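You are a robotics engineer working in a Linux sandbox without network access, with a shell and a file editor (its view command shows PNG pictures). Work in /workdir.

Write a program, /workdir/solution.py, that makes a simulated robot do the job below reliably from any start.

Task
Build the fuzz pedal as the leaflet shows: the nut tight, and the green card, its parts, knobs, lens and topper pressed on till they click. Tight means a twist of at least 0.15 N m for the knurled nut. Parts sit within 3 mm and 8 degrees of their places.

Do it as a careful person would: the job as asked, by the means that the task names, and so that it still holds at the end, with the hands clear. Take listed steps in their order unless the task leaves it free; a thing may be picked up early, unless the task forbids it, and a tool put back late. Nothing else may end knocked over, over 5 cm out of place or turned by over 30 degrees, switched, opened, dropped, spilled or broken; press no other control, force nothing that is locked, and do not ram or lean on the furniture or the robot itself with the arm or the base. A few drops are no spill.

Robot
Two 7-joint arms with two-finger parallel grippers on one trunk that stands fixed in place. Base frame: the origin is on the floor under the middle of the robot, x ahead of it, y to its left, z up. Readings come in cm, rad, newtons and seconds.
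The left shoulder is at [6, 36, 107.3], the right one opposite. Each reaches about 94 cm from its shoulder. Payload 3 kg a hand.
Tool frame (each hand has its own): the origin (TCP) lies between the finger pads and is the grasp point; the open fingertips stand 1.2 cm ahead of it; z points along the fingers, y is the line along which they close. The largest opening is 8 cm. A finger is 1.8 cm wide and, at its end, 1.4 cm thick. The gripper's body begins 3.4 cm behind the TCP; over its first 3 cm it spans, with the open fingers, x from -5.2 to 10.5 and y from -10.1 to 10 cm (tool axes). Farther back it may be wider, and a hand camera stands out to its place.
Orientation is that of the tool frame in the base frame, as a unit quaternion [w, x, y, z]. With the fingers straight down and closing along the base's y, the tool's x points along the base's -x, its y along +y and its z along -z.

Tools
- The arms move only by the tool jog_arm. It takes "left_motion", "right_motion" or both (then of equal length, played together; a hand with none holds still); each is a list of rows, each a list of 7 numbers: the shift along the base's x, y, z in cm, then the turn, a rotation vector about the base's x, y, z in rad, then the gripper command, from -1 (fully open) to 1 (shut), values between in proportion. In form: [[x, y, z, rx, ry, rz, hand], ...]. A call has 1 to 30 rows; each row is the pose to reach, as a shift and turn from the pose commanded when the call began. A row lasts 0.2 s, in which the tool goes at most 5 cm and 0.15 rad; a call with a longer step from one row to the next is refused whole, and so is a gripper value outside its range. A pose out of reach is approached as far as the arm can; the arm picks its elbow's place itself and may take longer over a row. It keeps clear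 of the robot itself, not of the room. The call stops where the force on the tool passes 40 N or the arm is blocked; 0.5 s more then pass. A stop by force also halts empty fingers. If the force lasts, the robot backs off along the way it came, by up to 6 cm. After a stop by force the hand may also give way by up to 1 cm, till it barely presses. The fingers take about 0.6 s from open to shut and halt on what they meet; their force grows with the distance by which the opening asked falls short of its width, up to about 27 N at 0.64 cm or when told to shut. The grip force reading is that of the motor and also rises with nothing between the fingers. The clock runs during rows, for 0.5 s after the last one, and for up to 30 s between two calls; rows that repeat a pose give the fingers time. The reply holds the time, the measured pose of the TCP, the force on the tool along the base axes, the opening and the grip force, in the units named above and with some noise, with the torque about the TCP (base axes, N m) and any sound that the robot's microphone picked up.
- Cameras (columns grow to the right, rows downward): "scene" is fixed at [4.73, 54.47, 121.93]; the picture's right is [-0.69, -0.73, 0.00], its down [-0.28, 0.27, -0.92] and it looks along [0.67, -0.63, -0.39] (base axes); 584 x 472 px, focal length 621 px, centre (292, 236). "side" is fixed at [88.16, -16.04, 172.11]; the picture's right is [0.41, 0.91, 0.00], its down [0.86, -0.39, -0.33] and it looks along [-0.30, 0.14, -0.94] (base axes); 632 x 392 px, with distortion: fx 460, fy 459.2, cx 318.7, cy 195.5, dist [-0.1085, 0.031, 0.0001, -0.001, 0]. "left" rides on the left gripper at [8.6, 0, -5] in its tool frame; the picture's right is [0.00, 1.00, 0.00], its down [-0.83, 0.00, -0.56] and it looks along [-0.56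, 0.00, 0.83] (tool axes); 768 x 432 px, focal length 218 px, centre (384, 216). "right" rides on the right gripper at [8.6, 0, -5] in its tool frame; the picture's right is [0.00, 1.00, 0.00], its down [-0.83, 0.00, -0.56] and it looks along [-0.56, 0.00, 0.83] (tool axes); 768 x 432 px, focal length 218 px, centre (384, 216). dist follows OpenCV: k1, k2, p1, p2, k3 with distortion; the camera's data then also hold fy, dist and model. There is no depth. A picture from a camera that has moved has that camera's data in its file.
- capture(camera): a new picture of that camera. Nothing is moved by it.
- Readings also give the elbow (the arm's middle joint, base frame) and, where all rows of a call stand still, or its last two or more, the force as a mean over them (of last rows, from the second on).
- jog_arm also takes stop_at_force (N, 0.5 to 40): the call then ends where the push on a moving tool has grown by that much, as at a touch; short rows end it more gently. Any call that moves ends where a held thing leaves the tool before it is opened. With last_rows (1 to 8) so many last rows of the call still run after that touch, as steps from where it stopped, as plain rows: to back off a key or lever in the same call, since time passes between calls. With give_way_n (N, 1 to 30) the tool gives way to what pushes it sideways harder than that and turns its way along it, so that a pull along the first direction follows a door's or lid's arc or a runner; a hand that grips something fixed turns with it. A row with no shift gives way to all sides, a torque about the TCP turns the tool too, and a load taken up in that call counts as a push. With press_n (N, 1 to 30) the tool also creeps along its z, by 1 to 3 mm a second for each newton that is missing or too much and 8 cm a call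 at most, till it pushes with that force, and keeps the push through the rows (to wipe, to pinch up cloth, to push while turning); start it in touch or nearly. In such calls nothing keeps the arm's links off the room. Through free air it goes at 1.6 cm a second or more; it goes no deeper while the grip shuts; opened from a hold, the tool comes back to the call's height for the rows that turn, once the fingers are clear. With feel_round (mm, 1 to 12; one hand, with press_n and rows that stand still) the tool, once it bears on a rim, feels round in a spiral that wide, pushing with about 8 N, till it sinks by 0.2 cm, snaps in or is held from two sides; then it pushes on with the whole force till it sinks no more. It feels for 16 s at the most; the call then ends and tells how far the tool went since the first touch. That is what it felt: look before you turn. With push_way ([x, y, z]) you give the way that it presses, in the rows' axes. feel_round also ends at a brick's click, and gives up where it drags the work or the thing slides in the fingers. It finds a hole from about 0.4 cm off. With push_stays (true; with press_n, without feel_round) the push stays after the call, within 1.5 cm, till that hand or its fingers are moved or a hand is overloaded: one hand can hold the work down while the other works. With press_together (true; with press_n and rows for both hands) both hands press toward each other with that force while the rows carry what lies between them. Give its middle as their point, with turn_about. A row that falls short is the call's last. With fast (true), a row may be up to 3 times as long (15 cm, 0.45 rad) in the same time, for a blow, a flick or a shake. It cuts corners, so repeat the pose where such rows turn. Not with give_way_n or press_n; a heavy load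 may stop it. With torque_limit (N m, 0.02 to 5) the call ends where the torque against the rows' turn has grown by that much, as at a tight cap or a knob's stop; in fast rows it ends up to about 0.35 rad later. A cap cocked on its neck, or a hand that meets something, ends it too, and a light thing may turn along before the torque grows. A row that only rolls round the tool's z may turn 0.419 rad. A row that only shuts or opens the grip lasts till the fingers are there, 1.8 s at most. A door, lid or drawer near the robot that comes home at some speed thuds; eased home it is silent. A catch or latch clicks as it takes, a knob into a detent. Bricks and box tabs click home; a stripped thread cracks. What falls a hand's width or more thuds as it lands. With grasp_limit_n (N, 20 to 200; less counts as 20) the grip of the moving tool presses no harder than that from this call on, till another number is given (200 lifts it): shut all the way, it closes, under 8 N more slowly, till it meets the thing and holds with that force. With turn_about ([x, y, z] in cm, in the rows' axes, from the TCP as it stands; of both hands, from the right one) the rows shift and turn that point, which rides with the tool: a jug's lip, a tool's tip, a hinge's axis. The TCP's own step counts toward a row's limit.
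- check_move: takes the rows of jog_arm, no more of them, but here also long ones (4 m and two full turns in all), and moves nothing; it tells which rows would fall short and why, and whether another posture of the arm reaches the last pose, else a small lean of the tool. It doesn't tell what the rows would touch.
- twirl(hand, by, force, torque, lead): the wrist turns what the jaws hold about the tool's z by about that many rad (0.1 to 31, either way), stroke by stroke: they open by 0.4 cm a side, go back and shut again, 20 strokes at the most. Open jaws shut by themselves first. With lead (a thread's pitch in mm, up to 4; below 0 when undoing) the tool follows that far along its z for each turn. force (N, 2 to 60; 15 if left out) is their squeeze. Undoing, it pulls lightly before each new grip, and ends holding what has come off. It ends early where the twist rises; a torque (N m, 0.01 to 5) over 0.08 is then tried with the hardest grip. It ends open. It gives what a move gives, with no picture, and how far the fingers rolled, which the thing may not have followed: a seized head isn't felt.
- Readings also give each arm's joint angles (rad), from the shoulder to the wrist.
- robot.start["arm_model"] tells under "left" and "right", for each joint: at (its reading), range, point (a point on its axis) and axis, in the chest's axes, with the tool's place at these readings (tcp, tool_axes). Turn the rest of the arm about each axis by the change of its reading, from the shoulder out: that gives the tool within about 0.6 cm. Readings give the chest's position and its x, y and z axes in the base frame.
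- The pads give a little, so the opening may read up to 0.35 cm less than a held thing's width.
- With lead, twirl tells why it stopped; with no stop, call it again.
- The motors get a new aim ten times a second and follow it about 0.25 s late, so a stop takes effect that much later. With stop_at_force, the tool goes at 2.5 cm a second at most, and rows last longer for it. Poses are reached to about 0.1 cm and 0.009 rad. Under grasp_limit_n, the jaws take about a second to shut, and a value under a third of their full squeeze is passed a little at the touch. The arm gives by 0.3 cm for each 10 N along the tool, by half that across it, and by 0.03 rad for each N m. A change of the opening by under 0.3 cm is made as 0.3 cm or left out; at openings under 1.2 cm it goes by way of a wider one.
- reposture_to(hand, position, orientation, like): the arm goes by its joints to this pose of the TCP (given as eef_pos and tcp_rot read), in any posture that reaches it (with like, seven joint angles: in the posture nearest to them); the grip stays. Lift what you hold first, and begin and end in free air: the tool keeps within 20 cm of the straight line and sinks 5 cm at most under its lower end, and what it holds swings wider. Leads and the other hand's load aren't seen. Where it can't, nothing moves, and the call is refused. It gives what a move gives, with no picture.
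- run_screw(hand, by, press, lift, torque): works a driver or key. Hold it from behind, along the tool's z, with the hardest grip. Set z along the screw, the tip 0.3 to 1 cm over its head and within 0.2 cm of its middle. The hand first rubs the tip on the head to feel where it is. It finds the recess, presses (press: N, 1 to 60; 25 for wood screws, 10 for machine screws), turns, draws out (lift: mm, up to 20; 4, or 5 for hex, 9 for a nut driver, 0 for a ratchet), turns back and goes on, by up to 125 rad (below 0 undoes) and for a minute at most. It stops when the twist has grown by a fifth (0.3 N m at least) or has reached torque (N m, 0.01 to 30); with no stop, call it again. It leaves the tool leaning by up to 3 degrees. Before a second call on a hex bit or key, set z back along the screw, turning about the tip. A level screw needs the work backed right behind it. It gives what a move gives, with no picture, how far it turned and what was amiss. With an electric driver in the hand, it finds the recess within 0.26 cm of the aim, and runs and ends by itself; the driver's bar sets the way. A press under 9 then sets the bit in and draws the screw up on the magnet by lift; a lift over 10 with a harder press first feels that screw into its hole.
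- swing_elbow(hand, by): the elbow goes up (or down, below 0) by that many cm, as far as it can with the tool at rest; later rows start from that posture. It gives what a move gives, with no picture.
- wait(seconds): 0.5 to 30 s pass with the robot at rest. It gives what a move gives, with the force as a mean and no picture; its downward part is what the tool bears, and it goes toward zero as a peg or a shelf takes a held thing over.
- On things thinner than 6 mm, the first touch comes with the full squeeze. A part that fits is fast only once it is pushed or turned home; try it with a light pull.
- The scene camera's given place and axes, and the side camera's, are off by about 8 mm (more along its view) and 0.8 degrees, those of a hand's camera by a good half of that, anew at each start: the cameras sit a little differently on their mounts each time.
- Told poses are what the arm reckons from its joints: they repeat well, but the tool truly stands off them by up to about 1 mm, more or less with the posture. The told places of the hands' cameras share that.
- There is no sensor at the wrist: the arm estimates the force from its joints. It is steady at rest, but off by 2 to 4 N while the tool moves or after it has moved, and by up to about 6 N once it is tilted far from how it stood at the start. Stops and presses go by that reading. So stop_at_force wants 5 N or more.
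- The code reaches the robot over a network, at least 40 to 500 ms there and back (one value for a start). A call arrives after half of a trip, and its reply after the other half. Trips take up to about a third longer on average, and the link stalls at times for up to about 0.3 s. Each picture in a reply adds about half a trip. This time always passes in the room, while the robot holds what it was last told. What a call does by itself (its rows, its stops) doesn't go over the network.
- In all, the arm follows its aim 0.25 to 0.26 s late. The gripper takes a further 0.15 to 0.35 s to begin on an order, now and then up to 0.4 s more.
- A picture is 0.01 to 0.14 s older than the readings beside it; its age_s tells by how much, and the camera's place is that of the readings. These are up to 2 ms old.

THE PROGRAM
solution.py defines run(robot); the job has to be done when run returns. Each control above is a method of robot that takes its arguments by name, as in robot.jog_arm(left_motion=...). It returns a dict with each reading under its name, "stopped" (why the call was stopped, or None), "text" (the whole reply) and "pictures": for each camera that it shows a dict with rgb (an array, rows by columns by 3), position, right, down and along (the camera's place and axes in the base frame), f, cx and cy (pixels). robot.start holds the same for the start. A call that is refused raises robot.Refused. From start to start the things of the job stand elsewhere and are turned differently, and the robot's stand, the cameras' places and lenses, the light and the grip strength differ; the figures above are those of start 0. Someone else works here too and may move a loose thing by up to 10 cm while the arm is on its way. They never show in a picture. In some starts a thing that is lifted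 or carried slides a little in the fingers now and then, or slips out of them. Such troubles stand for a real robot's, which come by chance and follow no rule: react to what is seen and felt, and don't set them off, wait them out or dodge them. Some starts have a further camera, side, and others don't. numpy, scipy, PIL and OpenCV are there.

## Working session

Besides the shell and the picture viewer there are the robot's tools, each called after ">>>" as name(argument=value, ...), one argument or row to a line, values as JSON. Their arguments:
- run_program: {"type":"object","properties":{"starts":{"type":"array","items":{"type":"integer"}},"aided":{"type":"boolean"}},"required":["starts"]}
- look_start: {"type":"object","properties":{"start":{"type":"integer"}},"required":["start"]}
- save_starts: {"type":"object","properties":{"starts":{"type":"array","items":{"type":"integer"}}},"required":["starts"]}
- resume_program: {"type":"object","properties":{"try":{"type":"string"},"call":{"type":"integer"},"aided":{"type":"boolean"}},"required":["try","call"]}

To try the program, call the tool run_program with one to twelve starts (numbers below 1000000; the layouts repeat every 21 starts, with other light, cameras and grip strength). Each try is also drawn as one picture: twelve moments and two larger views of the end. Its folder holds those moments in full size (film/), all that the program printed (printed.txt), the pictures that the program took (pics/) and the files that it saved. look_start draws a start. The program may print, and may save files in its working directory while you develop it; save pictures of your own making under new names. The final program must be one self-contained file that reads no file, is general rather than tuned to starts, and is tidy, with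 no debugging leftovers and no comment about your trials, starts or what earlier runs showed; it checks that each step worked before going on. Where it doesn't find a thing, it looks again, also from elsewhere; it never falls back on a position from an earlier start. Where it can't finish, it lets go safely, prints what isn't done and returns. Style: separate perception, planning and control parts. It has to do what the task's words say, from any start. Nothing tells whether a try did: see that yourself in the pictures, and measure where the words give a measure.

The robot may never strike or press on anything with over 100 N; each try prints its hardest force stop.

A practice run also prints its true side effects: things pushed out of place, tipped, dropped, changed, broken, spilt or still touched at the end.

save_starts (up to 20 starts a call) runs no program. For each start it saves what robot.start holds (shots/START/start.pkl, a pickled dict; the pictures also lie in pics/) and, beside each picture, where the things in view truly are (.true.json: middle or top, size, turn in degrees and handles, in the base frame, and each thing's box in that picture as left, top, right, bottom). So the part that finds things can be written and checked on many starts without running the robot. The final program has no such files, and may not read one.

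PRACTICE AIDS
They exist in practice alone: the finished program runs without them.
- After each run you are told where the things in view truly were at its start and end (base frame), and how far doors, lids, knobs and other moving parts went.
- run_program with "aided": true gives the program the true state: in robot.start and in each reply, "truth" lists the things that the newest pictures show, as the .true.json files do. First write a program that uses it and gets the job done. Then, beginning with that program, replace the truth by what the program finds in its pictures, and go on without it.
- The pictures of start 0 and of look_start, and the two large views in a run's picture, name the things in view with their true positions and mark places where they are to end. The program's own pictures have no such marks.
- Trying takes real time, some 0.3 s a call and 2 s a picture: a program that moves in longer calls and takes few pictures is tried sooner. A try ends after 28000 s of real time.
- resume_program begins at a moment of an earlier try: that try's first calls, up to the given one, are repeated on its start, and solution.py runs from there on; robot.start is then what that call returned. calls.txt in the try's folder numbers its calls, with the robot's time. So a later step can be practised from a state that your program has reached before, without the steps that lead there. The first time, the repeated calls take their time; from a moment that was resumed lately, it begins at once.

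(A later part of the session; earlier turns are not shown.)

>>> run_program(
  starts=[129,130,131,132,133,134,135,136],
)

```text
start 129: the program ran to its end; ended at 1742 s after 843 calls; force stops 0; side effects: none; picture: runs/039_start129/film.png
truly, at the start (base frame, cm): pedal battery middle [72.5, 18.0, 75.9], turned -12.0 degrees; board spacer middle [56.4, 28.2, 75.9], turned -35.0 degrees; board spacer middle [65.5, 27.9, 75.9], turned -61.0 degrees; board spacer middle [50.4, 25.0, 76.9], turned -99.0 degrees; board spacer middle [52.6, 31.6, 75.9], turned -110.0 degrees; pedal cover middle [59.2, 3.8, 77.8], turned -90.0 degrees; switch washer middle [65.0, -28.5, 77.0], turned -90.0 degrees; pedal circuit card middle [59.2, 12.2, 78.8], turned -90.0 degrees; chip middle [65.4, -15.5, 77.0], turned -90.0 degrees; film capacitor middle [50.1, -36.7, 76.4], turned -128.0 degrees; film capacitor middle [56.7, -38.9, 76.4], turned 38.0 degrees; knurled nut middle [59.2, -28.5, 76.4], turned -90.0 degrees; pedal knob middle [64.1, -34.7, 76.7], turned -142.0 degrees; pedal knob middle [58.4, -34.7, 76.7], turned 85.0 degrees; pedal knob middle [51.4, -31.1, 76.7], turned 23.0 degrees; lamp lens middle [68.0, -36.8, 76.5], turned -167.0 degrees
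truly, at the end (base frame, cm): pedal battery middle [59.2, -7.0, 77.2], turned -90.0 degrees; pedal cover middle [59.2, -7.0, 78.2], turned -90.0 degrees; switch washer middle [55.0, -7.0, 80.1], turned -91.0 degrees; pedal circuit card middle [59.2, -7.0, 80.1], turned -90.0 degrees; chip middle [58.3, -5.5, 78.8], turned -92.0 degrees; film capacitor middle [59.5, -8.7, 79.0], turned -90.0 degrees; film capacitor middle [57.1, -8.7, 79.0], turned 90.0 degrees; knurled nut middle [55.0, -7.0, 80.7], turned -107.0 degrees; pedal knob middle [61.2, -7.0, 80.9], turned -89.0 degrees; pedal knob middle [63.9, -5.7, 80.9], turned -92.0 degrees; pedal knob middle [63.8, -8.5, 80.9], turned -90.0 degrees; lamp lens middle [58.2, -7.0, 80.6], turned -166.0 degrees; switch topper middle [55.0, -7.0, 82.0], turned 103.0 degrees
Trying again: the fingers missed the spacer.
Trying again: stopped in row 5 (right hand): the held thing left the tool; the commanded pose is now the measured one.
The pedal is built.

start 130: the program ran to its end; ended at 1943 s after 951 calls; force stops 0; side effects: none; picture: runs/039_start130/film.png
truly, at the start (base frame, cm): pedal battery middle [67.4, 17.2, 75.9], turned -103.0 degrees; board spacer middle [44.1, 13.2, 76.9], turned 135.0 degrees; board spacer middle [45.4, 25.5, 75.9], turned -29.0 degrees; board spacer middle [45.5, 4.1, 76.9], turned 65.0 degrees; board spacer middle [58.4, 11.9, 76.9], turned -145.0 degrees; pedal cover middle [54.2, -1.2, 77.8], turned -90.0 degrees; switch washer middle [60.0, -33.5, 77.0], turned -90.0 degrees; pedal circuit card middle [54.2, 7.2, 78.8], turned -90.0 degrees; chip middle [64.5, -11.9, 76.4], turned 42.0 degrees; film capacitor middle [44.8, -12.0, 76.4],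 turned 105.0 degrees; film capacitor middle [42.7, -31.5, 75.4], turned 19.0 degrees; knurled nut middle [44.1, -42.8, 76.4], turned 0.0 degrees; pedal knob middle [60.1, -39.4, 76.7], turned 173.0 degrees; pedal knob middle [41.7, -21.6, 75.9], turned 99.0 degrees; pedal knob middle [53.7, -39.0, 76.7], turned -159.0 degrees; lamp lens middle [50.0, -42.8, 76.5], turned -170.0 degrees
truly, at the end (base frame, cm): pedal battery middle [54.3, -12.0, 77.2], turned -90.0 degrees; board spacer middle [59.9, -10.0, 77.2], turned 125.0 degrees; pedal cover middle [54.3, -12.0, 78.2], turned -90.0 degrees; switch washer middle [50.1, -12.0, 80.1], turned -59.0 degrees; pedal circuit card middle [54.3, -12.0, 80.1], turned -90.0 degrees; chip middle [53.3, -10.5, 78.8], turned -90.0 degrees; film capacitor middle [54.6, -13.7, 79.0], turned 90.0 degrees; film capacitor middle [52.2, -13.7, 79.0], turned 90.0 degrees; knurled nut middle [50.1, -12.0, 80.7], turned -14.0 degrees; pedal knob middle [56.3, -12.0, 80.9], turned -91.0 degrees; pedal knob middle [58.9, -13.4, 80.9], turned -90.0 degrees; pedal knob middle [58.9, -10.6, 80.9], turned -90.0 degrees; lamp lens middle [53.3, -12.0, 80.6], turned -170.0 degrees; switch topper middle [50.1, -12.0, 82.0], turned -36.0 degrees; parcel middle [74.2, 57.0, 78.5], turned -90.0 degrees; letter middle [76.8, -60.0, 75.2], turned -178.0 degrees
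Trying again: stopped in row 14 (right hand): the held thing left the tool; the commanded pose is now the measured one.
The pedal is built.

start 131: the program ran to its end; ended at 1979 s after 782 calls; force stops 0; side effects: none; picture: runs/039_start131/film.png
truly, at the start (base frame, cm): pedal battery middle [59.8, 31.5, 76.9], turned 132.0 degrees; board spacer middle [81.7, 20.4, 75.9], turned 123.0 degrees; board spacer middle [59.2, 38.7, 75.9], turned 8.0 degrees; board spacer middle [78.0, 17.8, 76.9], turned 7.0 degrees; board spacer middle [79.7, 38.9, 75.9], turned 42.0 degrees; pedal cover middle [69.2, 13.8, 77.8], turned -90.0 degrees; switch washer middle [75.0, -18.5, 77.0], turned -90.0 degrees; pedal circuit card middle [69.2, 22.2, 78.8], turned -90.0 degrees; chip middle [75.4, -5.5, 77.0], turned -90.0 degrees; film capacitor middle [71.2, -27.9, 76.4], turned 79.0 degrees; film capacitor middle [56.4, -9.1, 75.4], turned -52.0 degrees; knurled nut middle [57.7, -21.0, 75.9], turned -65.0 degrees; pedal knob middle [75.4, -25.2, 76.7], turned 120.0 degrees; pedal knob middle [67.8, -24.1, 76.7], turned 57.0 degrees; pedal knob middle [76.4, -29.1, 76.7], turned 118.0 degrees; lamp lens middle [60.5, -26.9, 76.5], turned 48.0 degrees
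truly, at the end (base frame, cm): pedal battery middle [69.3, 3.0, 77.2], turned -90.0 degrees; board spacer middle [74.9, 5.0, 77.2], turned 124.0 degrees; board spacer middle [74.9, 1.0, 77.2], turned 10.0 degrees; board spacer middle [63.7, 5.0, 77.2], turned 57.0 degrees; pedal cover middle [69.2, 3.0, 78.2], turned -90.0 degrees; switch washer middle [65.1, 3.0, 80.1], turned -91.0 degrees; pedal circuit card middle [69.3, 3.0, 80.1], turned -90.0 degrees; chip middle [68.3, 4.5, 78.8], turned -90.0 degrees; film capacitor middle [69.6, 1.3, 79.0], turned 90.0 degrees; film capacitor middle [67.2, 1.3, 79.0], turned -90.0 degrees; knurled nut middle [65.1, 3.0, 80.7], turned -81.0 degrees; pedal knob middle [73.9, 4.4, 80.9], turned -90.0 degrees; pedal knob middle [73.9, 1.6, 80.9], turned -90.0 degrees; pedal knob middle [71.3, 3.0, 80.9], turned -90.0 degrees; lamp lens middle [68.3, 3.0, 80.6], turned 49.0 degrees; switch topper middle [65.1, 3.0, 82.0], turned -179.0 degrees
The pedal is built.

start 132: the program ran to its end; ended at 1612 s after 673 calls; force stops 0; side effects: none; picture: runs/039_start132/film.png
truly, at the start (base frame, cm): pedal battery middle [53.0, 34.6, 76.9], turned -85.0 degrees; board spacer middle [65.8, 21.3, 75.9], turned -32.0 degrees; board spacer middle [55.3, 39.4, 75.9], turned 24.0 degrees; board spacer middle [66.0, 28.2, 75.9], turned -67.0 degrees; board spacer middle [63.9, 36.9, 75.9], turned 79.0 degrees; pedal cover middle [50.3, 10.8, 77.8], turned -93.0 degrees; switch washer middle [60.0, -18.5, 77.0], turned -90.0 degrees; pedal circuit card middle [54.2, 22.2, 78.8], turned -90.0 degrees; chip middle [64.2, 3.2, 76.4], turned 58.0 degrees; film capacitor middle [65.8, -17.9, 75.6],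 turned 0.0 degrees; film capacitor middle [48.4, -5.5, 76.6], turned -90.0 degrees; knurled nut middle [43.0, -23.7, 76.0], turned -176.0 degrees; pedal knob middle [58.9, -25.6, 76.7], turned -83.0 degrees; pedal knob middle [42.7, -16.8, 75.9], turned -109.0 degrees; pedal knob middle [50.1, -28.3, 76.7], turned -42.0 degrees; lamp lens middle [63.8, -21.8, 76.5], turned 75.0 degrees
truly, at the end (base frame, cm): pedal battery middle [54.3, 3.0, 77.2], turned -89.0 degrees; board spacer middle [59.9, 1.0, 77.2], turned -31.0 degrees; board spacer middle [48.7, 5.0, 77.2], turned 25.0 degrees; board spacer middle [59.9, 5.0, 77.2], turned -80.0 degrees; board spacer middle [48.7, 1.0, 77.2], turned 94.0 degrees; pedal cover middle [54.2, 3.0, 78.2], turned -90.0 degrees; switch washer middle [50.1, 3.0, 80.1], turned -90.0 degrees; pedal circuit card middle [54.3, 3.0, 80.1], turned -90.0 degrees; chip middle [53.3, 4.5, 78.8], turned -90.0 degrees; film capacitor middle [54.6, 1.3, 79.0], turned -89.0 degrees; film capacitor middle [52.2, 1.3, 79.0], turned 90.0 degrees; knurled nut middle [50.1, 3.0, 80.7], turned 170.0 degrees; pedal knob middle [58.9, 4.4, 80.9], turned -90.0 degrees; pedal knob middle [58.9, 1.6, 80.9], turned -90.0 degrees; pedal knob middle [56.3, 3.0, 80.9], turned -89.0 degrees; lamp lens middle [53.3, 3.0, 80.6], turned 78.0 degrees
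The pedal is built.

start 133: the program ran to its end; ended at 1454 s after 710 calls; force stops 0; side effects: none; picture: runs/039_start133/film.png
truly, at the start (base frame, cm): pedal battery middle [66.4, 22.1, 75.9], turned -163.0 degrees; board spacer middle [62.1, 3.9, 76.9], turned -86.0 degrees; board spacer middle [59.2, 24.1, 75.9], turned -155.0 degrees; board spacer middle [56.4, 12.2, 76.9], turned 128.0 degrees; board spacer middle [44.5, 7.3, 76.9], turned -54.0 degrees; pedal cover middle [54.2, -1.2, 77.8], turned -90.0 degrees; switch washer middle [60.0, -33.5, 77.0], turned -90.0 degrees; pedal circuit card middle [54.2, 7.2, 78.8], turned -90.0 degrees; chip middle [55.2, -36.9, 76.4], turned -127.0 degrees; film capacitor middle [58.4, -43.9, 76.4], turned 119.0 degrees; film capacitor middle [42.5, -23.4, 75.4], turned -155.0 degrees; knurled nut middle [43.2, -39.4, 76.1], turned 1.0 degrees; pedal knob middle [49.0, -37.9, 76.7], turned 90.0 degrees; pedal knob middle [63.0, -38.7, 76.7], turned 119.0 degrees; pedal knob middle [42.6, -33.5, 75.7], turned -69.0 degrees; lamp lens middle [49.2, -44.9, 76.5], turned -10.0 degrees
truly, at the end (base frame, cm): pedal battery middle [54.2, -12.0, 77.2], turned -90.0 degrees; pedal cover middle [54.2, -12.0, 78.1], turned -90.0 degrees; switch washer middle [50.1, -12.0, 80.1], turned -90.0 degrees; pedal circuit card middle [54.2, -12.0, 80.1], turned -90.0 degrees; chip middle [53.2, -10.5, 78.8], turned -90.0 degrees; film capacitor middle [54.5, -13.7, 79.0], turned 90.0 degrees; film capacitor middle [52.1, -13.7, 79.0], turned -90.0 degrees; knurled nut middle [50.0, -12.0, 80.7], turned -74.0 degrees; pedal knob middle [58.8, -10.6, 80.9], turned -91.0 degrees; pedal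 knob middle [56.2, -12.0, 80.9], turned -90.0 degrees; pedal knob middle [58.8, -13.4, 81.0], turned -94.0 degrees; lamp lens middle [53.2, -12.0, 80.6], turned -11.0 degrees; switch topper middle [50.0, -12.0, 82.0], turned 139.0 degrees; parcel middle [74.2, 57.0, 78.5], turned -90.0 degrees; letter middle [76.8, -60.0, 75.2], turned -178.0 degrees; letter middle [76.8, -60.0, 75.1], turned -180.0 degrees
Trying again: the chip is no longer there.
The pedal is built.

start 134: the program ran to its end; ended at 2024 s after 959 calls; force stops 0; side effects: none; picture: runs/039_start134/film.png
truly, at the start (base frame, cm): pedal battery middle [70.6, 2.4, 76.6], turned 63.0 degrees; board spacer middle [55.1, 26.9, 75.9], turned -84.0 degrees; board spacer middle [49.8, 12.7, 76.9], turned -2.0 degrees; board spacer middle [59.0, 12.7, 76.9], turned -108.0 degrees; board spacer middle [72.8, 15.6, 75.9], turned 104.0 degrees; pedal cover middle [59.2, -1.2, 77.8], turned -90.0 degrees; switch washer middle [65.0, -33.5, 77.0], turned -90.0 degrees; pedal circuit card middle [59.2, 7.2, 78.8], turned -90.0 degrees; chip middle [54.1, -40.8, 76.4], turned -111.0 degrees; film capacitor middle [47.0, -20.5, 75.4], turned -11.0 degrees; film capacitor middle [46.4, -14.0, 75.4], turned -35.0 degrees; knurled nut middle [47.7, -31.4, 75.9], turned 130.0 degrees; pedal knob middle [55.8, -37.4, 76.7], turned -94.0 degrees; pedal knob middle [47.5, -26.2, 76.1], turned -138.0 degrees; pedal knob middle [53.4, -27.0, 76.7], turned -90.0 degrees; lamp lens middle [69.0, -36.3, 76.5], turned -72.0 degrees
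truly, at the end (base frame, cm): pedal battery middle [59.3, -12.0, 77.2], turned -90.0 degrees; board spacer middle [53.7, -10.0, 77.2], turned -84.0 degrees; board spacer middle [64.9, -10.0, 77.2], turned -4.0 degrees; board spacer middle [64.9, -14.0, 77.2], turned -92.0 degrees; board spacer middle [53.7, -14.0, 77.2], turned 103.0 degrees; pedal cover middle [59.3, -12.0, 78.2], turned -90.0 degrees; switch washer middle [55.1, -12.0, 80.1], turned 35.0 degrees; pedal circuit card middle [59.3, -12.0, 80.1], turned -90.0 degrees; chip middle [58.3, -10.5, 78.8], turned -89.0 degrees; film capacitor middle [59.6, -13.7, 79.0], turned 90.0 degrees; film capacitor middle [57.2, -13.7, 79.0], turned 90.0 degrees; knurled nut middle [55.1, -12.0, 80.7], turned 57.0 degrees; pedal knob middle [61.3, -12.0, 80.9], turned -89.0 degrees; pedal knob middle [63.9, -13.4, 80.9], turned -90.0 degrees; pedal knob middle [63.9, -10.6, 80.9], turned -90.0 degrees; lamp lens middle [58.3, -12.0, 80.6], turned -72.0 degrees
Trying again: stopped in row 8 (right hand): the held thing left the tool; the commanded pose is now the measured one.
Trying again: stopped in row 12 (right hand): the held thing left the tool; the commanded pose is now the measured one.
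The pedal is built.

start 135: the program ran to its end; ended at 1384 s after 628 calls; force stops 0; side effects: none; picture: runs/039_start135/film.png
truly, at the start (base frame, cm): pedal battery middle [75.1, 18.4, 76.8], turned -46.0 degrees; board spacer middle [75.3, 13.4, 75.9], turned -81.0 degrees; board spacer middle [65.9, 27.1, 75.9], turned -120.0 degrees; board spacer middle [65.0, 19.9, 76.9], turned -180.0 degrees; board spacer middle [60.4, 31.3, 75.9], turned -131.0 degrees; pedal cover middle [58.7, 1.4, 77.8], turned 95.0 degrees; switch washer middle [70.0, -28.5, 77.0], turned -90.0 degrees; pedal circuit card middle [64.2, 12.2, 78.8], turned -90.0 degrees; chip middle [53.9, -7.2, 76.4], turned 169.0 degrees; film capacitor middle [76.3, -31.5, 75.6], turned 12.0 degrees; film capacitor middle [58.4, -15.5, 76.6], turned -90.0 degrees; knurled nut middle [66.8, -34.6, 76.4], turned 129.0 degrees; pedal knob middle [54.3, -34.2, 76.7], turned -2.0 degrees; pedal knob middle [64.2, -22.0, 76.7], turned -90.0 degrees; pedal knob middle [53.8, -17.5, 76.7], turned -179.0 degrees; lamp lens middle [72.6, -32.0, 76.5], turned 179.0 degrees
truly, at the end (base frame, cm): pedal battery middle [64.3, -6.9, 77.2], turned -90.0 degrees; board spacer middle [69.9, -4.9, 77.2], turned -82.0 degrees; board spacer middle [58.7, -8.9, 77.2], turned -89.0 degrees; board spacer middle [69.9, -8.9, 77.2], turned 175.0 degrees; board spacer middle [58.7, -4.9, 77.2], turned -132.0 degrees; pedal cover middle [64.3, -7.0, 78.2], turned -90.0 degrees; switch washer middle [60.1, -7.0, 80.1], turned -89.0 degrees; pedal circuit card middle [64.3, -7.0, 80.1], turned -90.0 degrees; chip middle [63.3, -5.5, 78.8], turned -90.0 degrees; film capacitor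 middle [64.6, -8.7, 79.0], turned 90.0 degrees; film capacitor middle [62.2, -8.7, 79.0], turned -90.0 degrees; knurled nut middle [60.1, -7.0, 80.7], turned 110.0 degrees; pedal knob middle [66.3, -7.0, 80.9], turned -90.0 degrees; pedal knob middle [68.9, -5.6, 80.9], turned -90.0 degrees; pedal knob middle [68.9, -8.4, 80.9], turned -90.0 degrees; lamp lens middle [63.3, -7.0, 80.6], turned 179.0 degrees
The pedal is built.

start 136: the program ran to its end; ended at 1444 s after 676 calls; force stops 0; side effects: none; picture: runs/039_start136/film.png
truly, at the start (base frame, cm): pedal battery middle [68.9, 32.8, 75.9], turned 14.0 degrees; board spacer middle [79.0, 29.1, 75.9], turned -77.0 degrees; board spacer middle [64.3, 29.6, 75.9], turned -163.0 degrees; board spacer middle [72.0, 16.9, 76.9], turned 57.0 degrees; board spacer middle [84.6, 17.2, 76.9], turned 83.0 degrees; pedal cover middle [74.2, 3.8, 77.8], turned -90.0 degrees; switch washer middle [80.0, -28.5, 77.0], turned -90.0 degrees; pedal circuit card middle [74.2, 12.2, 78.8], turned -90.0 degrees; chip middle [84.6, -24.0, 76.4], turned -9.0 degrees; film capacitor middle [76.2, -36.4, 76.4], turned 99.0 degrees; film capacitor middle [63.0, -14.9, 75.7], turned 178.0 degrees; knurled nut middle [82.7, -37.7, 76.4], turned -23.0 degrees; pedal knob middle [61.4, -7.7, 75.9], turned -93.0 degrees; pedal knob middle [70.2, -32.0, 76.7], turned 53.0 degrees; pedal knob middle [61.7, -34.3, 75.9], turned -105.0 degrees; lamp lens middle [62.5, -24.7, 75.5], turned 86.0 degrees
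truly, at the end (base frame, cm): pedal battery middle [74.2, -7.1, 77.2], turned -90.0 degrees; board spacer middle [68.6, -9.0, 77.2], turned -74.0 degrees; board spacer middle [68.6, -5.0, 77.2], turned -162.0 degrees; board spacer middle [79.8, -9.0, 77.2], turned 101.0 degrees; board spacer middle [79.8, -5.1, 77.2], turned 85.0 degrees; pedal cover middle [74.2, 3.5, 77.8], turned -90.0 degrees; switch washer middle [80.0, -28.5, 77.0], turned -90.0 degrees; pedal circuit card middle [74.2, -7.0, 80.1], turned -90.0 degrees; chip middle [84.6, -24.0, 76.4], turned -9.0 degrees; film capacitor middle [74.5, -8.7, 79.0], turned 90.0 degrees; film capacitor middle [72.1, -8.7, 79.0], turned 90.0 degrees; knurled nut middle [82.7, -37.7, 76.4], turned -23.0 degrees; pedal knob middle [77.2, 17.9, 76.9], turned 10.0 degrees; pedal knob middle [70.2, -32.0, 76.7], turned 53.0 degrees; pedal knob middle [61.7, -34.3, 75.9], turned -105.0 degrees; lamp lens middle [62.5, -24.7, 75.5], turned 86.0 degrees
Trying again: there is no room to take the chip.
Trying again: there is no room to take the chip.
Trying again: there is no room to take the chip.
Trying again: there is no room to take the chip.
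Trying again: there is no room to take the chip.
Trying again: there is no room to take the chip.
Trying again: there is no room to take the chip.
Trying again: there is no room to take the chip.
Trying again: there is no room to take the chip.
Trying again: there is no room to take the chip.
Trying again: there is no room to take the chip.
Trying again: there is no room to take the chip.
Trying again: there is no room to take the chip.
Trying again: there is no room to take the chip.
Trying again: there is no room to take the chip.
Trying again: there is no room to take the chip.
Trying again: there is no room to take the chip.
Trying again: there is no room to take the chip.
Trying again: there is no room to take the chip.
Stopped: the chip would not go on. Not done: chip, cover, washer, nut, knob, knob, knob, topper, lens.
```

```bash
cd /workdir && ls runs/039_start136 && cat runs/039_start136/printed.txt | head -60 && wc -l runs/039_start136/calls.txt && ls runs/039_start136/pics | wc -l
```

```text
calls.txt
film
film.png
pics
printed.txt
solution.py
Trying again: there is no room to take the chip.
Trying again: there is no room to take the chip.
Trying again: there is no room to take the chip.
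Trying again: there is no room to take the chip.
Trying again: there is no room to take the chip.
Trying again: there is no room to take the chip.
Trying again: there is no room to take the chip.
Trying again: there is no room to take the chip.
Trying again: there is no room to take the chip.
Trying again: there is no room to take the chip.
Trying again: there is no room to take the chip.
Trying again: there is no room to take the chip.
Trying again: there is no room to take the chip.
Trying again: there is no room to take the chip.
Trying again: there is no room to take the chip.
Trying again: there is no room to take the chip.
Trying again: there is no room to take the chip.
Trying again: there is no room to take the chip.
Trying again: there is no room to take the chip.
Stopped: the chip would not go on. Not done: chip, cover, washer, nut, knob, knob, knob, topper, lens.
676 runs/039_start136/calls.txt
254
```

```bash
cd /workdir && wc -l src/*.py
```

```text
    15 src/00_head.py
   158 src/10_geometry.py
    62 src/20_hand.py
   242 src/30_kit.py
    38 src/35_relief.py
   258 src/40_view.py
   278 src/45_match.py
   221 src/50_bench.py
   129 src/60_room.py
   282 src/65_moves.py
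   131 src/70_control.py
   388 src/80_job.py
  2202 total
```

```bash
cd /workdir && cat src/80_job.py
```

```text
# ---------------------------------------------------------------------------
# The job
# ---------------------------------------------------------------------------

OVERVIEW = {"left": np.array([50.0, 18, 104, 0, 0]), "right": np.array([50.0, -22, 104, 0, 0])}
PARKING = {"left": np.array([42.0, 52, 102, 0, 0]), "right": np.array([42.0, -52, 102, 0, 0])}
SURVEY_ROWS = {"left": (38, 26, 14), "right": (-3, -16, -29)}
HOVER = 3.5
NUT_TORQUE = 0.25


class Job:
    """Works through the seats with one arm over the bench at a time."""

    def __init__(self, robot):
        self.hands = {side: Hand(robot, side) for side in SHOULDERS}
        self.hand, self.bench, self.under_way = self.hands["left"], None, None

    # Getting about

    def withdraw(self, hand, goal):
        if np.abs(hand.aim - goal).max() > 1:
            low = self.bench and hand.aim[2] < 100
            hand.travel(Room(self.bench).route(hand.aim, goal, hand.opening) if low else [goal])

    def straighten(self, hand):
        """Brings an arm back into an easy posture, high above the bench."""
        if hand.aim[2] < 92:
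            hand.rise(92 - hand.aim[2], 3.0)
        with suppress(Mishap):
            self.withdraw(hand, OVERVIEW[hand.side])
        if hand.aim[2] > 87:
            hand.unwind(OVERVIEW[hand.side])

    def park(self, hand):
        if hand.cramped:
            self.straighten(hand)
        self.withdraw(hand, PARKING[hand.side])

    def use(self, side):
        """Makes an arm the working one, with the other out of its way."""
        if self.hand.side != side:
            self.park(self.hand)
            self.hand = self.hands[side]
        if self.hand.cramped:
            self.straighten(self.hand)
        return self.hand

    def go(self, room, options, opening):
        """Takes a hand to the first of some aims, each given with its arm, that it can reach."""
        for side, aim in options[:15]:
            hand = self.use(side)
            way = room.route(hand.aim, aim, max(opening, hand.opening))
            if hand.reaches(way):
                if opening != hand.opening and hand.aim[2] < way[0][2] - 0.5:
                    hand.travel(way[:1])
                hand.opening = opening
                hand.travel(way)
                return aim
        raise OutOfReach("no arm reaches there")

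    # Looking

    def sweep(self, side, yaw=0, pitch=20, height=17):
        """Pictures of one arm's half of the bench."""
        views, room = [], Room(self.bench)
        for x, opening, rows in ((-8, 8.0, SURVEY_ROWS[side]), (3, 3.0, SURVEY_ROWS[side][::-1])):
            for y in rows:
                eye, options = self.bench.mat([x, y, height]), []
                for back in range(0, 20, 2):
                    aim = np.array([*(eye - tool_axes(yaw, pitch) @ CAMERA_MOUNT.pos - back * X), yaw, pitch])
                    aim[2] = max(aim[2], room.safe + FINGERTIP + 1)
                    if strain(side, aim) < 0.9 and room.floors(aim, opening)[0] < aim[2] - 0.5:
                        options.append((side, aim))
                with suppress(OutOfReach):
                    self.go(room, options, opening)
                    views.append(self.hand.look())
        return views

    def overview(self):
        """The mat's pose, and for each arm the pictures from high above the bench in which it was found."""
        for shift in ([0, 0, 0, 0, 0], [10, 0, 5, 0, 0], [-8, 0, 8, 0, 0]):
            for side, hand in self.hands.items():
                hand.travel([OVERVIEW[side] + shift])
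            views = {side: [hand.look()] for side, hand in self.hands.items()}
            for side, hand in self.hands.items():
                balance_colours(hand.camera, views[side])
            mat, score = find_mat(views["left"] + views["right"])
            if score >= 0.1:
                return mat, views
        raise Unfinished("the mat is not in sight")

    def survey(self):
        """Finds the mat, learns how the hand cameras sit, and takes stock of the kit."""
        mat, views = self.overview()
        self.park(self.hands["right"])
        self.bench = bench = Bench(mat)
        close = {side: self.sweep(side) for side in SHOULDERS}
        for side, hand in self.hands.items():
            calibrate_mount(hand.camera, views[side] + close[side])
            balance_colours(hand.camera, views[side] + close[side])
        both = [view.renewed() for view in close["left"] + close["right"]]
        bench.mat = bench.pedal = fit(MAT, mat, both, (1, 1, 0, 0, 0, 2), (12, 8, 5, 3, 2))[0]
        bench.locate_pedal(both)
        bench.take_stock(both, [KINDS["card"], KINDS["cover"]])
        for side, hand in self.hands.items():
            refine_mount(hand.camera, [view.renewed() for view in views[side] + close[side]], bench.solids())
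        both = [view.renewed() for view in both]
        bench.locate_pedal(both)
        bench.take_stock(both, KINDS.values())

    def look_at(self, thing, height=10.5):
        """Adds a picture of a part, or of where it was, from a new side."""
        self.go(*plan_looks(self.bench, thing, thing.views, self.hand, height), 8.0)
        thing.views.append(self.hand.look())

    def inspect(self, thing, seat):
        """Looks at a part from close by, from more sides till two sightings agree. Returns whether it is there."""
        at_pedal, seen = self.bench.at_pedal(thing.pose.pos), thing
        thing.views = []
        for count in (1, 2, 3):
            self.look_at(thing)
            if at_pedal and count == 1:
                continue
            before, seen = seen, self.bench.recognise(thing, thing.views, seat)
            if seen.score > SURE and before.score > LIKELY and seen.agrees_with(before) or count > 1 and seen.score < 0:
                break
        if seen.score > thing.least:
            thing.pose = seen.pose
        thing.score = seen.score
        if at_pedal:
            self.bench.locate_pedal(thing.views, 0.15)
        return seen.score > thing.least

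    def searches(self, lost):
        """Sets of views in which to seek a part: round where it was lost, then of the whole bench from more sides."""
        sides = sorted(SHOULDERS, key=lambda side: side != self.hand.side)
        if lost:
            yield lost.views
            with suppress(OutOfReach):
                self.look_at(lost, 17)
            yield lost.views
        for yaw, pitch, height in ((0, 20, 17), (50, 15, 13), (-50, 15, 13)):
            for side in sides:
                yield self.sweep(side, yaw, pitch, height)

    def find(self, seat, thing):
        """A loose part for a seat, freshly seen: the given one if it is still there."""
        kind, bench, rejected = seat.kind, self.bench, []

        def confirmed(candidate):
            with suppress(OutOfReach):
                if self.inspect(candidate, seat):
                    return True
            bench.loose.remove(candidate)
            rejected.append(Thing(kind, candidate.pose, candidate.score))
            return False

        thing = thing if thing in bench.loose else bench.nearest(kind)
        if thing and confirmed(thing):
            return thing
        for stage, views in enumerate(self.searches(thing)):
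            for _ in range(3):
                bench.take_stock(views, [kind], 0.15 if thing and stage < 2 else 0.0, rejected, far=True)
                other = bench.nearest(kind)
                if not other or thing and stage == 0 and bench.missing(kind):
                    break
                if confirmed(other):
                    return other
        for other in sorted(rejected, key=lambda other: -other.score):  # the fingers will tell whether it is there
            if other.score > FAINT and not bench.at_pedal(other.pose.pos):
                other.least = FAINT
                bench.loose.append(other)
                if confirmed(other):
                    return other
        raise Unfinished(f"no {kind.name} is to be found")

    # Handling

    def approach(self, thing, seat, aside):
        """Plans a move, brings the hand over the part and corrects the move by a last look."""
        doubted = False
        for _ in range(4):
            planner = Planner(self.bench, thing, seat, self.hand.side)
            untried = (move for move in (planner.shifts() if aside else planner.moves())
                       if not any(move.resembles(old) for old in thing.failures))
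            move = next((move for move in islice(untried, 40) if self.can_make(move, planner.room)), None)
            if not move:
                thing.failures.clear()
                raise Blocked(f"the {thing.kind.name} cannot be taken where it lies")
            self.go(Room(self.bench), [(move.side, raised(move.pick, HOVER + thing.kind.half))], move.grip.opening)
            view = self.hand.look()
            if not still_there(thing, view):
                if doubted:  # it was seen again just now, so it is this picture that misleads
                    return move, planner
                doubted = True
                if not self.inspect(thing, seat):
                    raise Mishap(f"the {thing.kind.name} is no longer there")
                continue
            thing.views = thing.views[-2:] + [view]
            seen = self.bench.recognise(thing, thing.views, seat)
            change, thing.pose = seen.pose @ thing.pose.inverse(), seen.pose
            shift = change(move.pick[:3]) - move.pick[:3]
            if np.linalg.norm(shift) < 0.2 and degrees_apart(change.rot, np.eye(3)) < 10:
                move.pick = move.pick + [*shift[:2], 0, change.yaw, 0]
                return move, planner
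        raise Mishap(f"the pictures of the {thing.kind.name} disagree")

    def can_make(self, move, room):
        hand, over = self.use(move.side), raised(move.pick, HOVER)
        carrying = room.route(over, raised(move.put, HOVER), move.grip.width)
        return hand.reaches([*room.route(hand.aim, over, 8)[1:], move.pick, *carrying, move.put])

    def make_room(self, thing, seat):
        """Shifts a part that keeps the hand from another one."""
        for other in in_the_way(self.bench, thing, seat, self.hand.side):
            own_seat = next(place for place in SEATS if place.kind is other.kind)
            if not self.inspect(other, own_seat):
                self.bench.loose.remove(other)
                return
            with suppress(Blocked):
                self.advance(other, own_seat, aside=True)
                return
        raise Mishap(f"there is no room to take the {thing.kind.name}")

    def advance(self, thing, seat, aside=False):
        """Makes one move with a part: on to its seat, or to where and how it is easier to take."""
        move, planner = self.approach(thing, seat, aside)
        hand, grip, kind = self.hand, move.grip, thing.kind
        thing.failures.append(move)
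        hand.travel([raised(move.pick, hand.aim[2] - move.pick[2])])
        if hand.creep(move.pick, 0.25, 8) and hand.aim[2] > move.pick[2] + 0.15:
            raise Mishap(f"the fingers met something beside the {kind.name}")
        hand.open_to(0.0)
        hand.loaded = True
        if not (grip.width - 0.35 if move.seat else min(kind.size) / 2) < hand.width < grip.width + 0.3:
            if hand.width < 0.2 and thing.score < SURE:
                self.bench.loose.remove(thing)
                self.bench.phantoms.append(Thing(kind, thing.pose))
            hand.open_to(grip.opening)
            raise Mishap(f"the fingers missed the {kind.name}")
        hand.heard, self.under_way = "", move
        thing.sank, thing.clicked, thing.least = False, False, LIKELY
        self.carry(grip, planner.room, raised(move.put, 1.5 + (seat.entry - seat.release if move.seat else 0)))
        if move.seat:
            self.insert(move, planner)
        else:
            self.set_down(grip, move.put)
            thing.pose = move.outcome
        thing.failures.remove(move)

    def carry(self, grip, room, aim):
        hand, thing = self.hand, grip.thing
        load = grip.held(np.vstack([thing.kind.skin, *thing.kind.shape.corners]))
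        try:
            hand.travel(room.route(hand.aim, aim, grip.width, load), 3.0)
            if not hand.loaded:
                raise Mishap(f"the {thing.kind.name} slipped out")
        finally:
            thing.pose = hand.measured @ grip.held

    def set_down(self, grip, aim):
        self.hand.creep(aim, 0.15, 9)
        self.let_go(grip, grip.release + 0.4)

    def let_go(self, grip, opening):
        hand = self.hand
        grip.thing.pose = hand.measured @ grip.held
        hand.open_to(min(max(opening, hand.width + 0.5), 8))
        hand.travel([raised(hand.aim, 1.0 + 2 * grip.thing.kind.half)], 1.0)

    def insert(self, move, planner):
        """Lowers the held part on to its seat, feeling for the way in where it does not sink at once."""
        hand, grip, seat, thing = self.hand, move.grip, move.seat, move.grip.thing
        self.bench.locate_pedal([hand.look()], 0.1)
        target = self.bench.pedal @ seat.pose(seat.release)
        put = grip.putting(target.pos, move.put[3] + target.yaw - planner.pedal.yaw, move.put[4])
        hand.travel([raised(put, seat.entry - seat.release + 0.4)], 0.6)
        hand.creep(raised(put, -0.5), 0.12, 7)
        before, slack = np.inf, seat.slack
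        while hand.loaded and slack < (proud := hand.measured.pos[2] - put[2]) < before - 0.1:
            hand.feel_round(seat.feel)
            before, slack = proud, max(slack, 0.25)
        if not hand.loaded or hand.measured.pos[2] - put[2] > slack:
            raise Mishap(f"the {thing.kind.name} did not sink on to its seat")
        self.let_go(grip, grip.release)
        thing.sank, thing.clicked = True, "snap" in hand.heard

    def fingertips_over(self, thing, seat):
        """Brings the fingertips over a seated part. Returns the aim at which they would touch it once it is home."""
        options = [(side, raised(aim, 0.7)) for side, aim in plan_presses(self.bench, thing, seat, self.hand)]
        return raised(self.go(Room(self.bench), options, thing.kind.press[1]), -0.7)

    def push(self, home, force):
        """Pushes down with a force and draws back. Returns how far the part stands proud."""
        self.hand.creep(raised(home, -0.2 - 0.04 * force), 0.07, force)
        proud = self.hand.measured.pos[2] - home[2]
        self.hand.travel([raised(home, 0.7)], 0.5)
        return proud

    def press(self, thing, seat):
        """Pushes a seated part home with the fingertips. Returns whether it clicked."""
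        home = self.fingertips_over(thing, seat)
        self.hand.heard = ""
        for force in (20, 27) if thing.kind.blank else (20, 27, 33):
            proud = self.push(home, force)
            if "snap" in self.hand.heard:
                return True
            if force > 20 and proud < 0.12:
                break
        if thing.kind.blank:  # it does not catch, so it is upside down
            thing.pose = Pose(thing.pose.pos, thing.pose.rot @ spin(180, X))
        return False

    def tighten(self, thing, seat):
        """Runs the nut down its thread until the twist has risen twice, and feels whether it is down."""
        options = [(side, raised(aim, 1.6)) for side, aim in plan_twirls(self.bench, seat, self.hand)]
        start = raised(self.go(Room(self.bench), options, thing.kind.size[0] + 1.0), -1.6)
        if self.hand.creep(start, 0.2, 9):
            raise Mishap("the fingers met something beside the nut")
        rises = 0
        for _ in range(27):
            rises += self.hand.twirl(NUT_STROKE, NUT_TORQUE)
            self.hand.travel([start], 1.0)
            if rises == 2:
                break
        return self.push(self.fingertips_over(thing, seat), 7) < 0.18 and rises == 2

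    def make_fast(self, thing, seat):
        """Tightens a seated part or presses it home, if it needs that. Returns whether it is fast."""
        if seat.kind.name == "nut":
            return self.tighten(thing, seat)
        return seat.home is None or thing.clicked or self.press(thing, seat)

    def install(self, seat):
        """Brings a part to its seat and makes it fast, looking at it before and after each move."""
        bench, thing, doubted, threaded = self.bench, None, False, False
        for _ in range(24):
            try:
                if not threaded:  # lifting a nut that has been turned would lift the pedal
                    thing = self.find(seat, thing)
                    if doubted or not seat.holds(bench.pedal.inverse() @ thing.pose):
                        doubted = False
                        try:
                            self.advance(thing, seat)
                        except Blocked:
                            self.make_room(thing, seat)
                        continue
                threaded = seat.kind.name == "nut"
                if self.make_fast(thing, seat):
                    bench.loose.remove(thing)
                    bench.phantoms.clear()
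                    bench.fitted.append(Thing(seat.kind, seat.pose(seat.home or seat.rest)))
                    return
                doubted = True
            except (Mishap, self.hand.robot.Refused) as mishap:
                print(f"Trying again: {mishap}.")
                self.recover()
        raise Unfinished(f"the {seat.kind.name} would not go on")

    def recover(self):
        """Puts whatever the hand holds back where it was taken, and lifts the hand clear."""
        hand, move = self.hand, self.under_way
        if hand.loaded:
            try:
                self.carry(move.grip, Room(self.bench, move.grip.thing), raised(move.pick, 1.5))
                self.set_down(move.grip, move.pick)
            except Mishap:
                if hand.loaded:
                    self.set_down(move.grip, raised(hand.aim, TABLE_Z - hand.aim[2]))
        hand.rise(4.0, 1.0)
        self.straighten(hand)


def run(robot):
    job, done = Job(robot), 0
    try:
        job.survey()
        for seat in SEATS:
            job.install(seat)
            done += 1
        print("The pedal is built.")
    except (Unfinished, Mishap, robot.Refused) as problem:
        print(f"Stopped: {problem}. Not done: {', '.join(seat.kind.name for seat in SEATS[done:])}.")
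        with suppress(Mishap, robot.Refused):
            job.recover()
    with suppress(Mishap, robot.Refused):
        job.park(job.hand)
```

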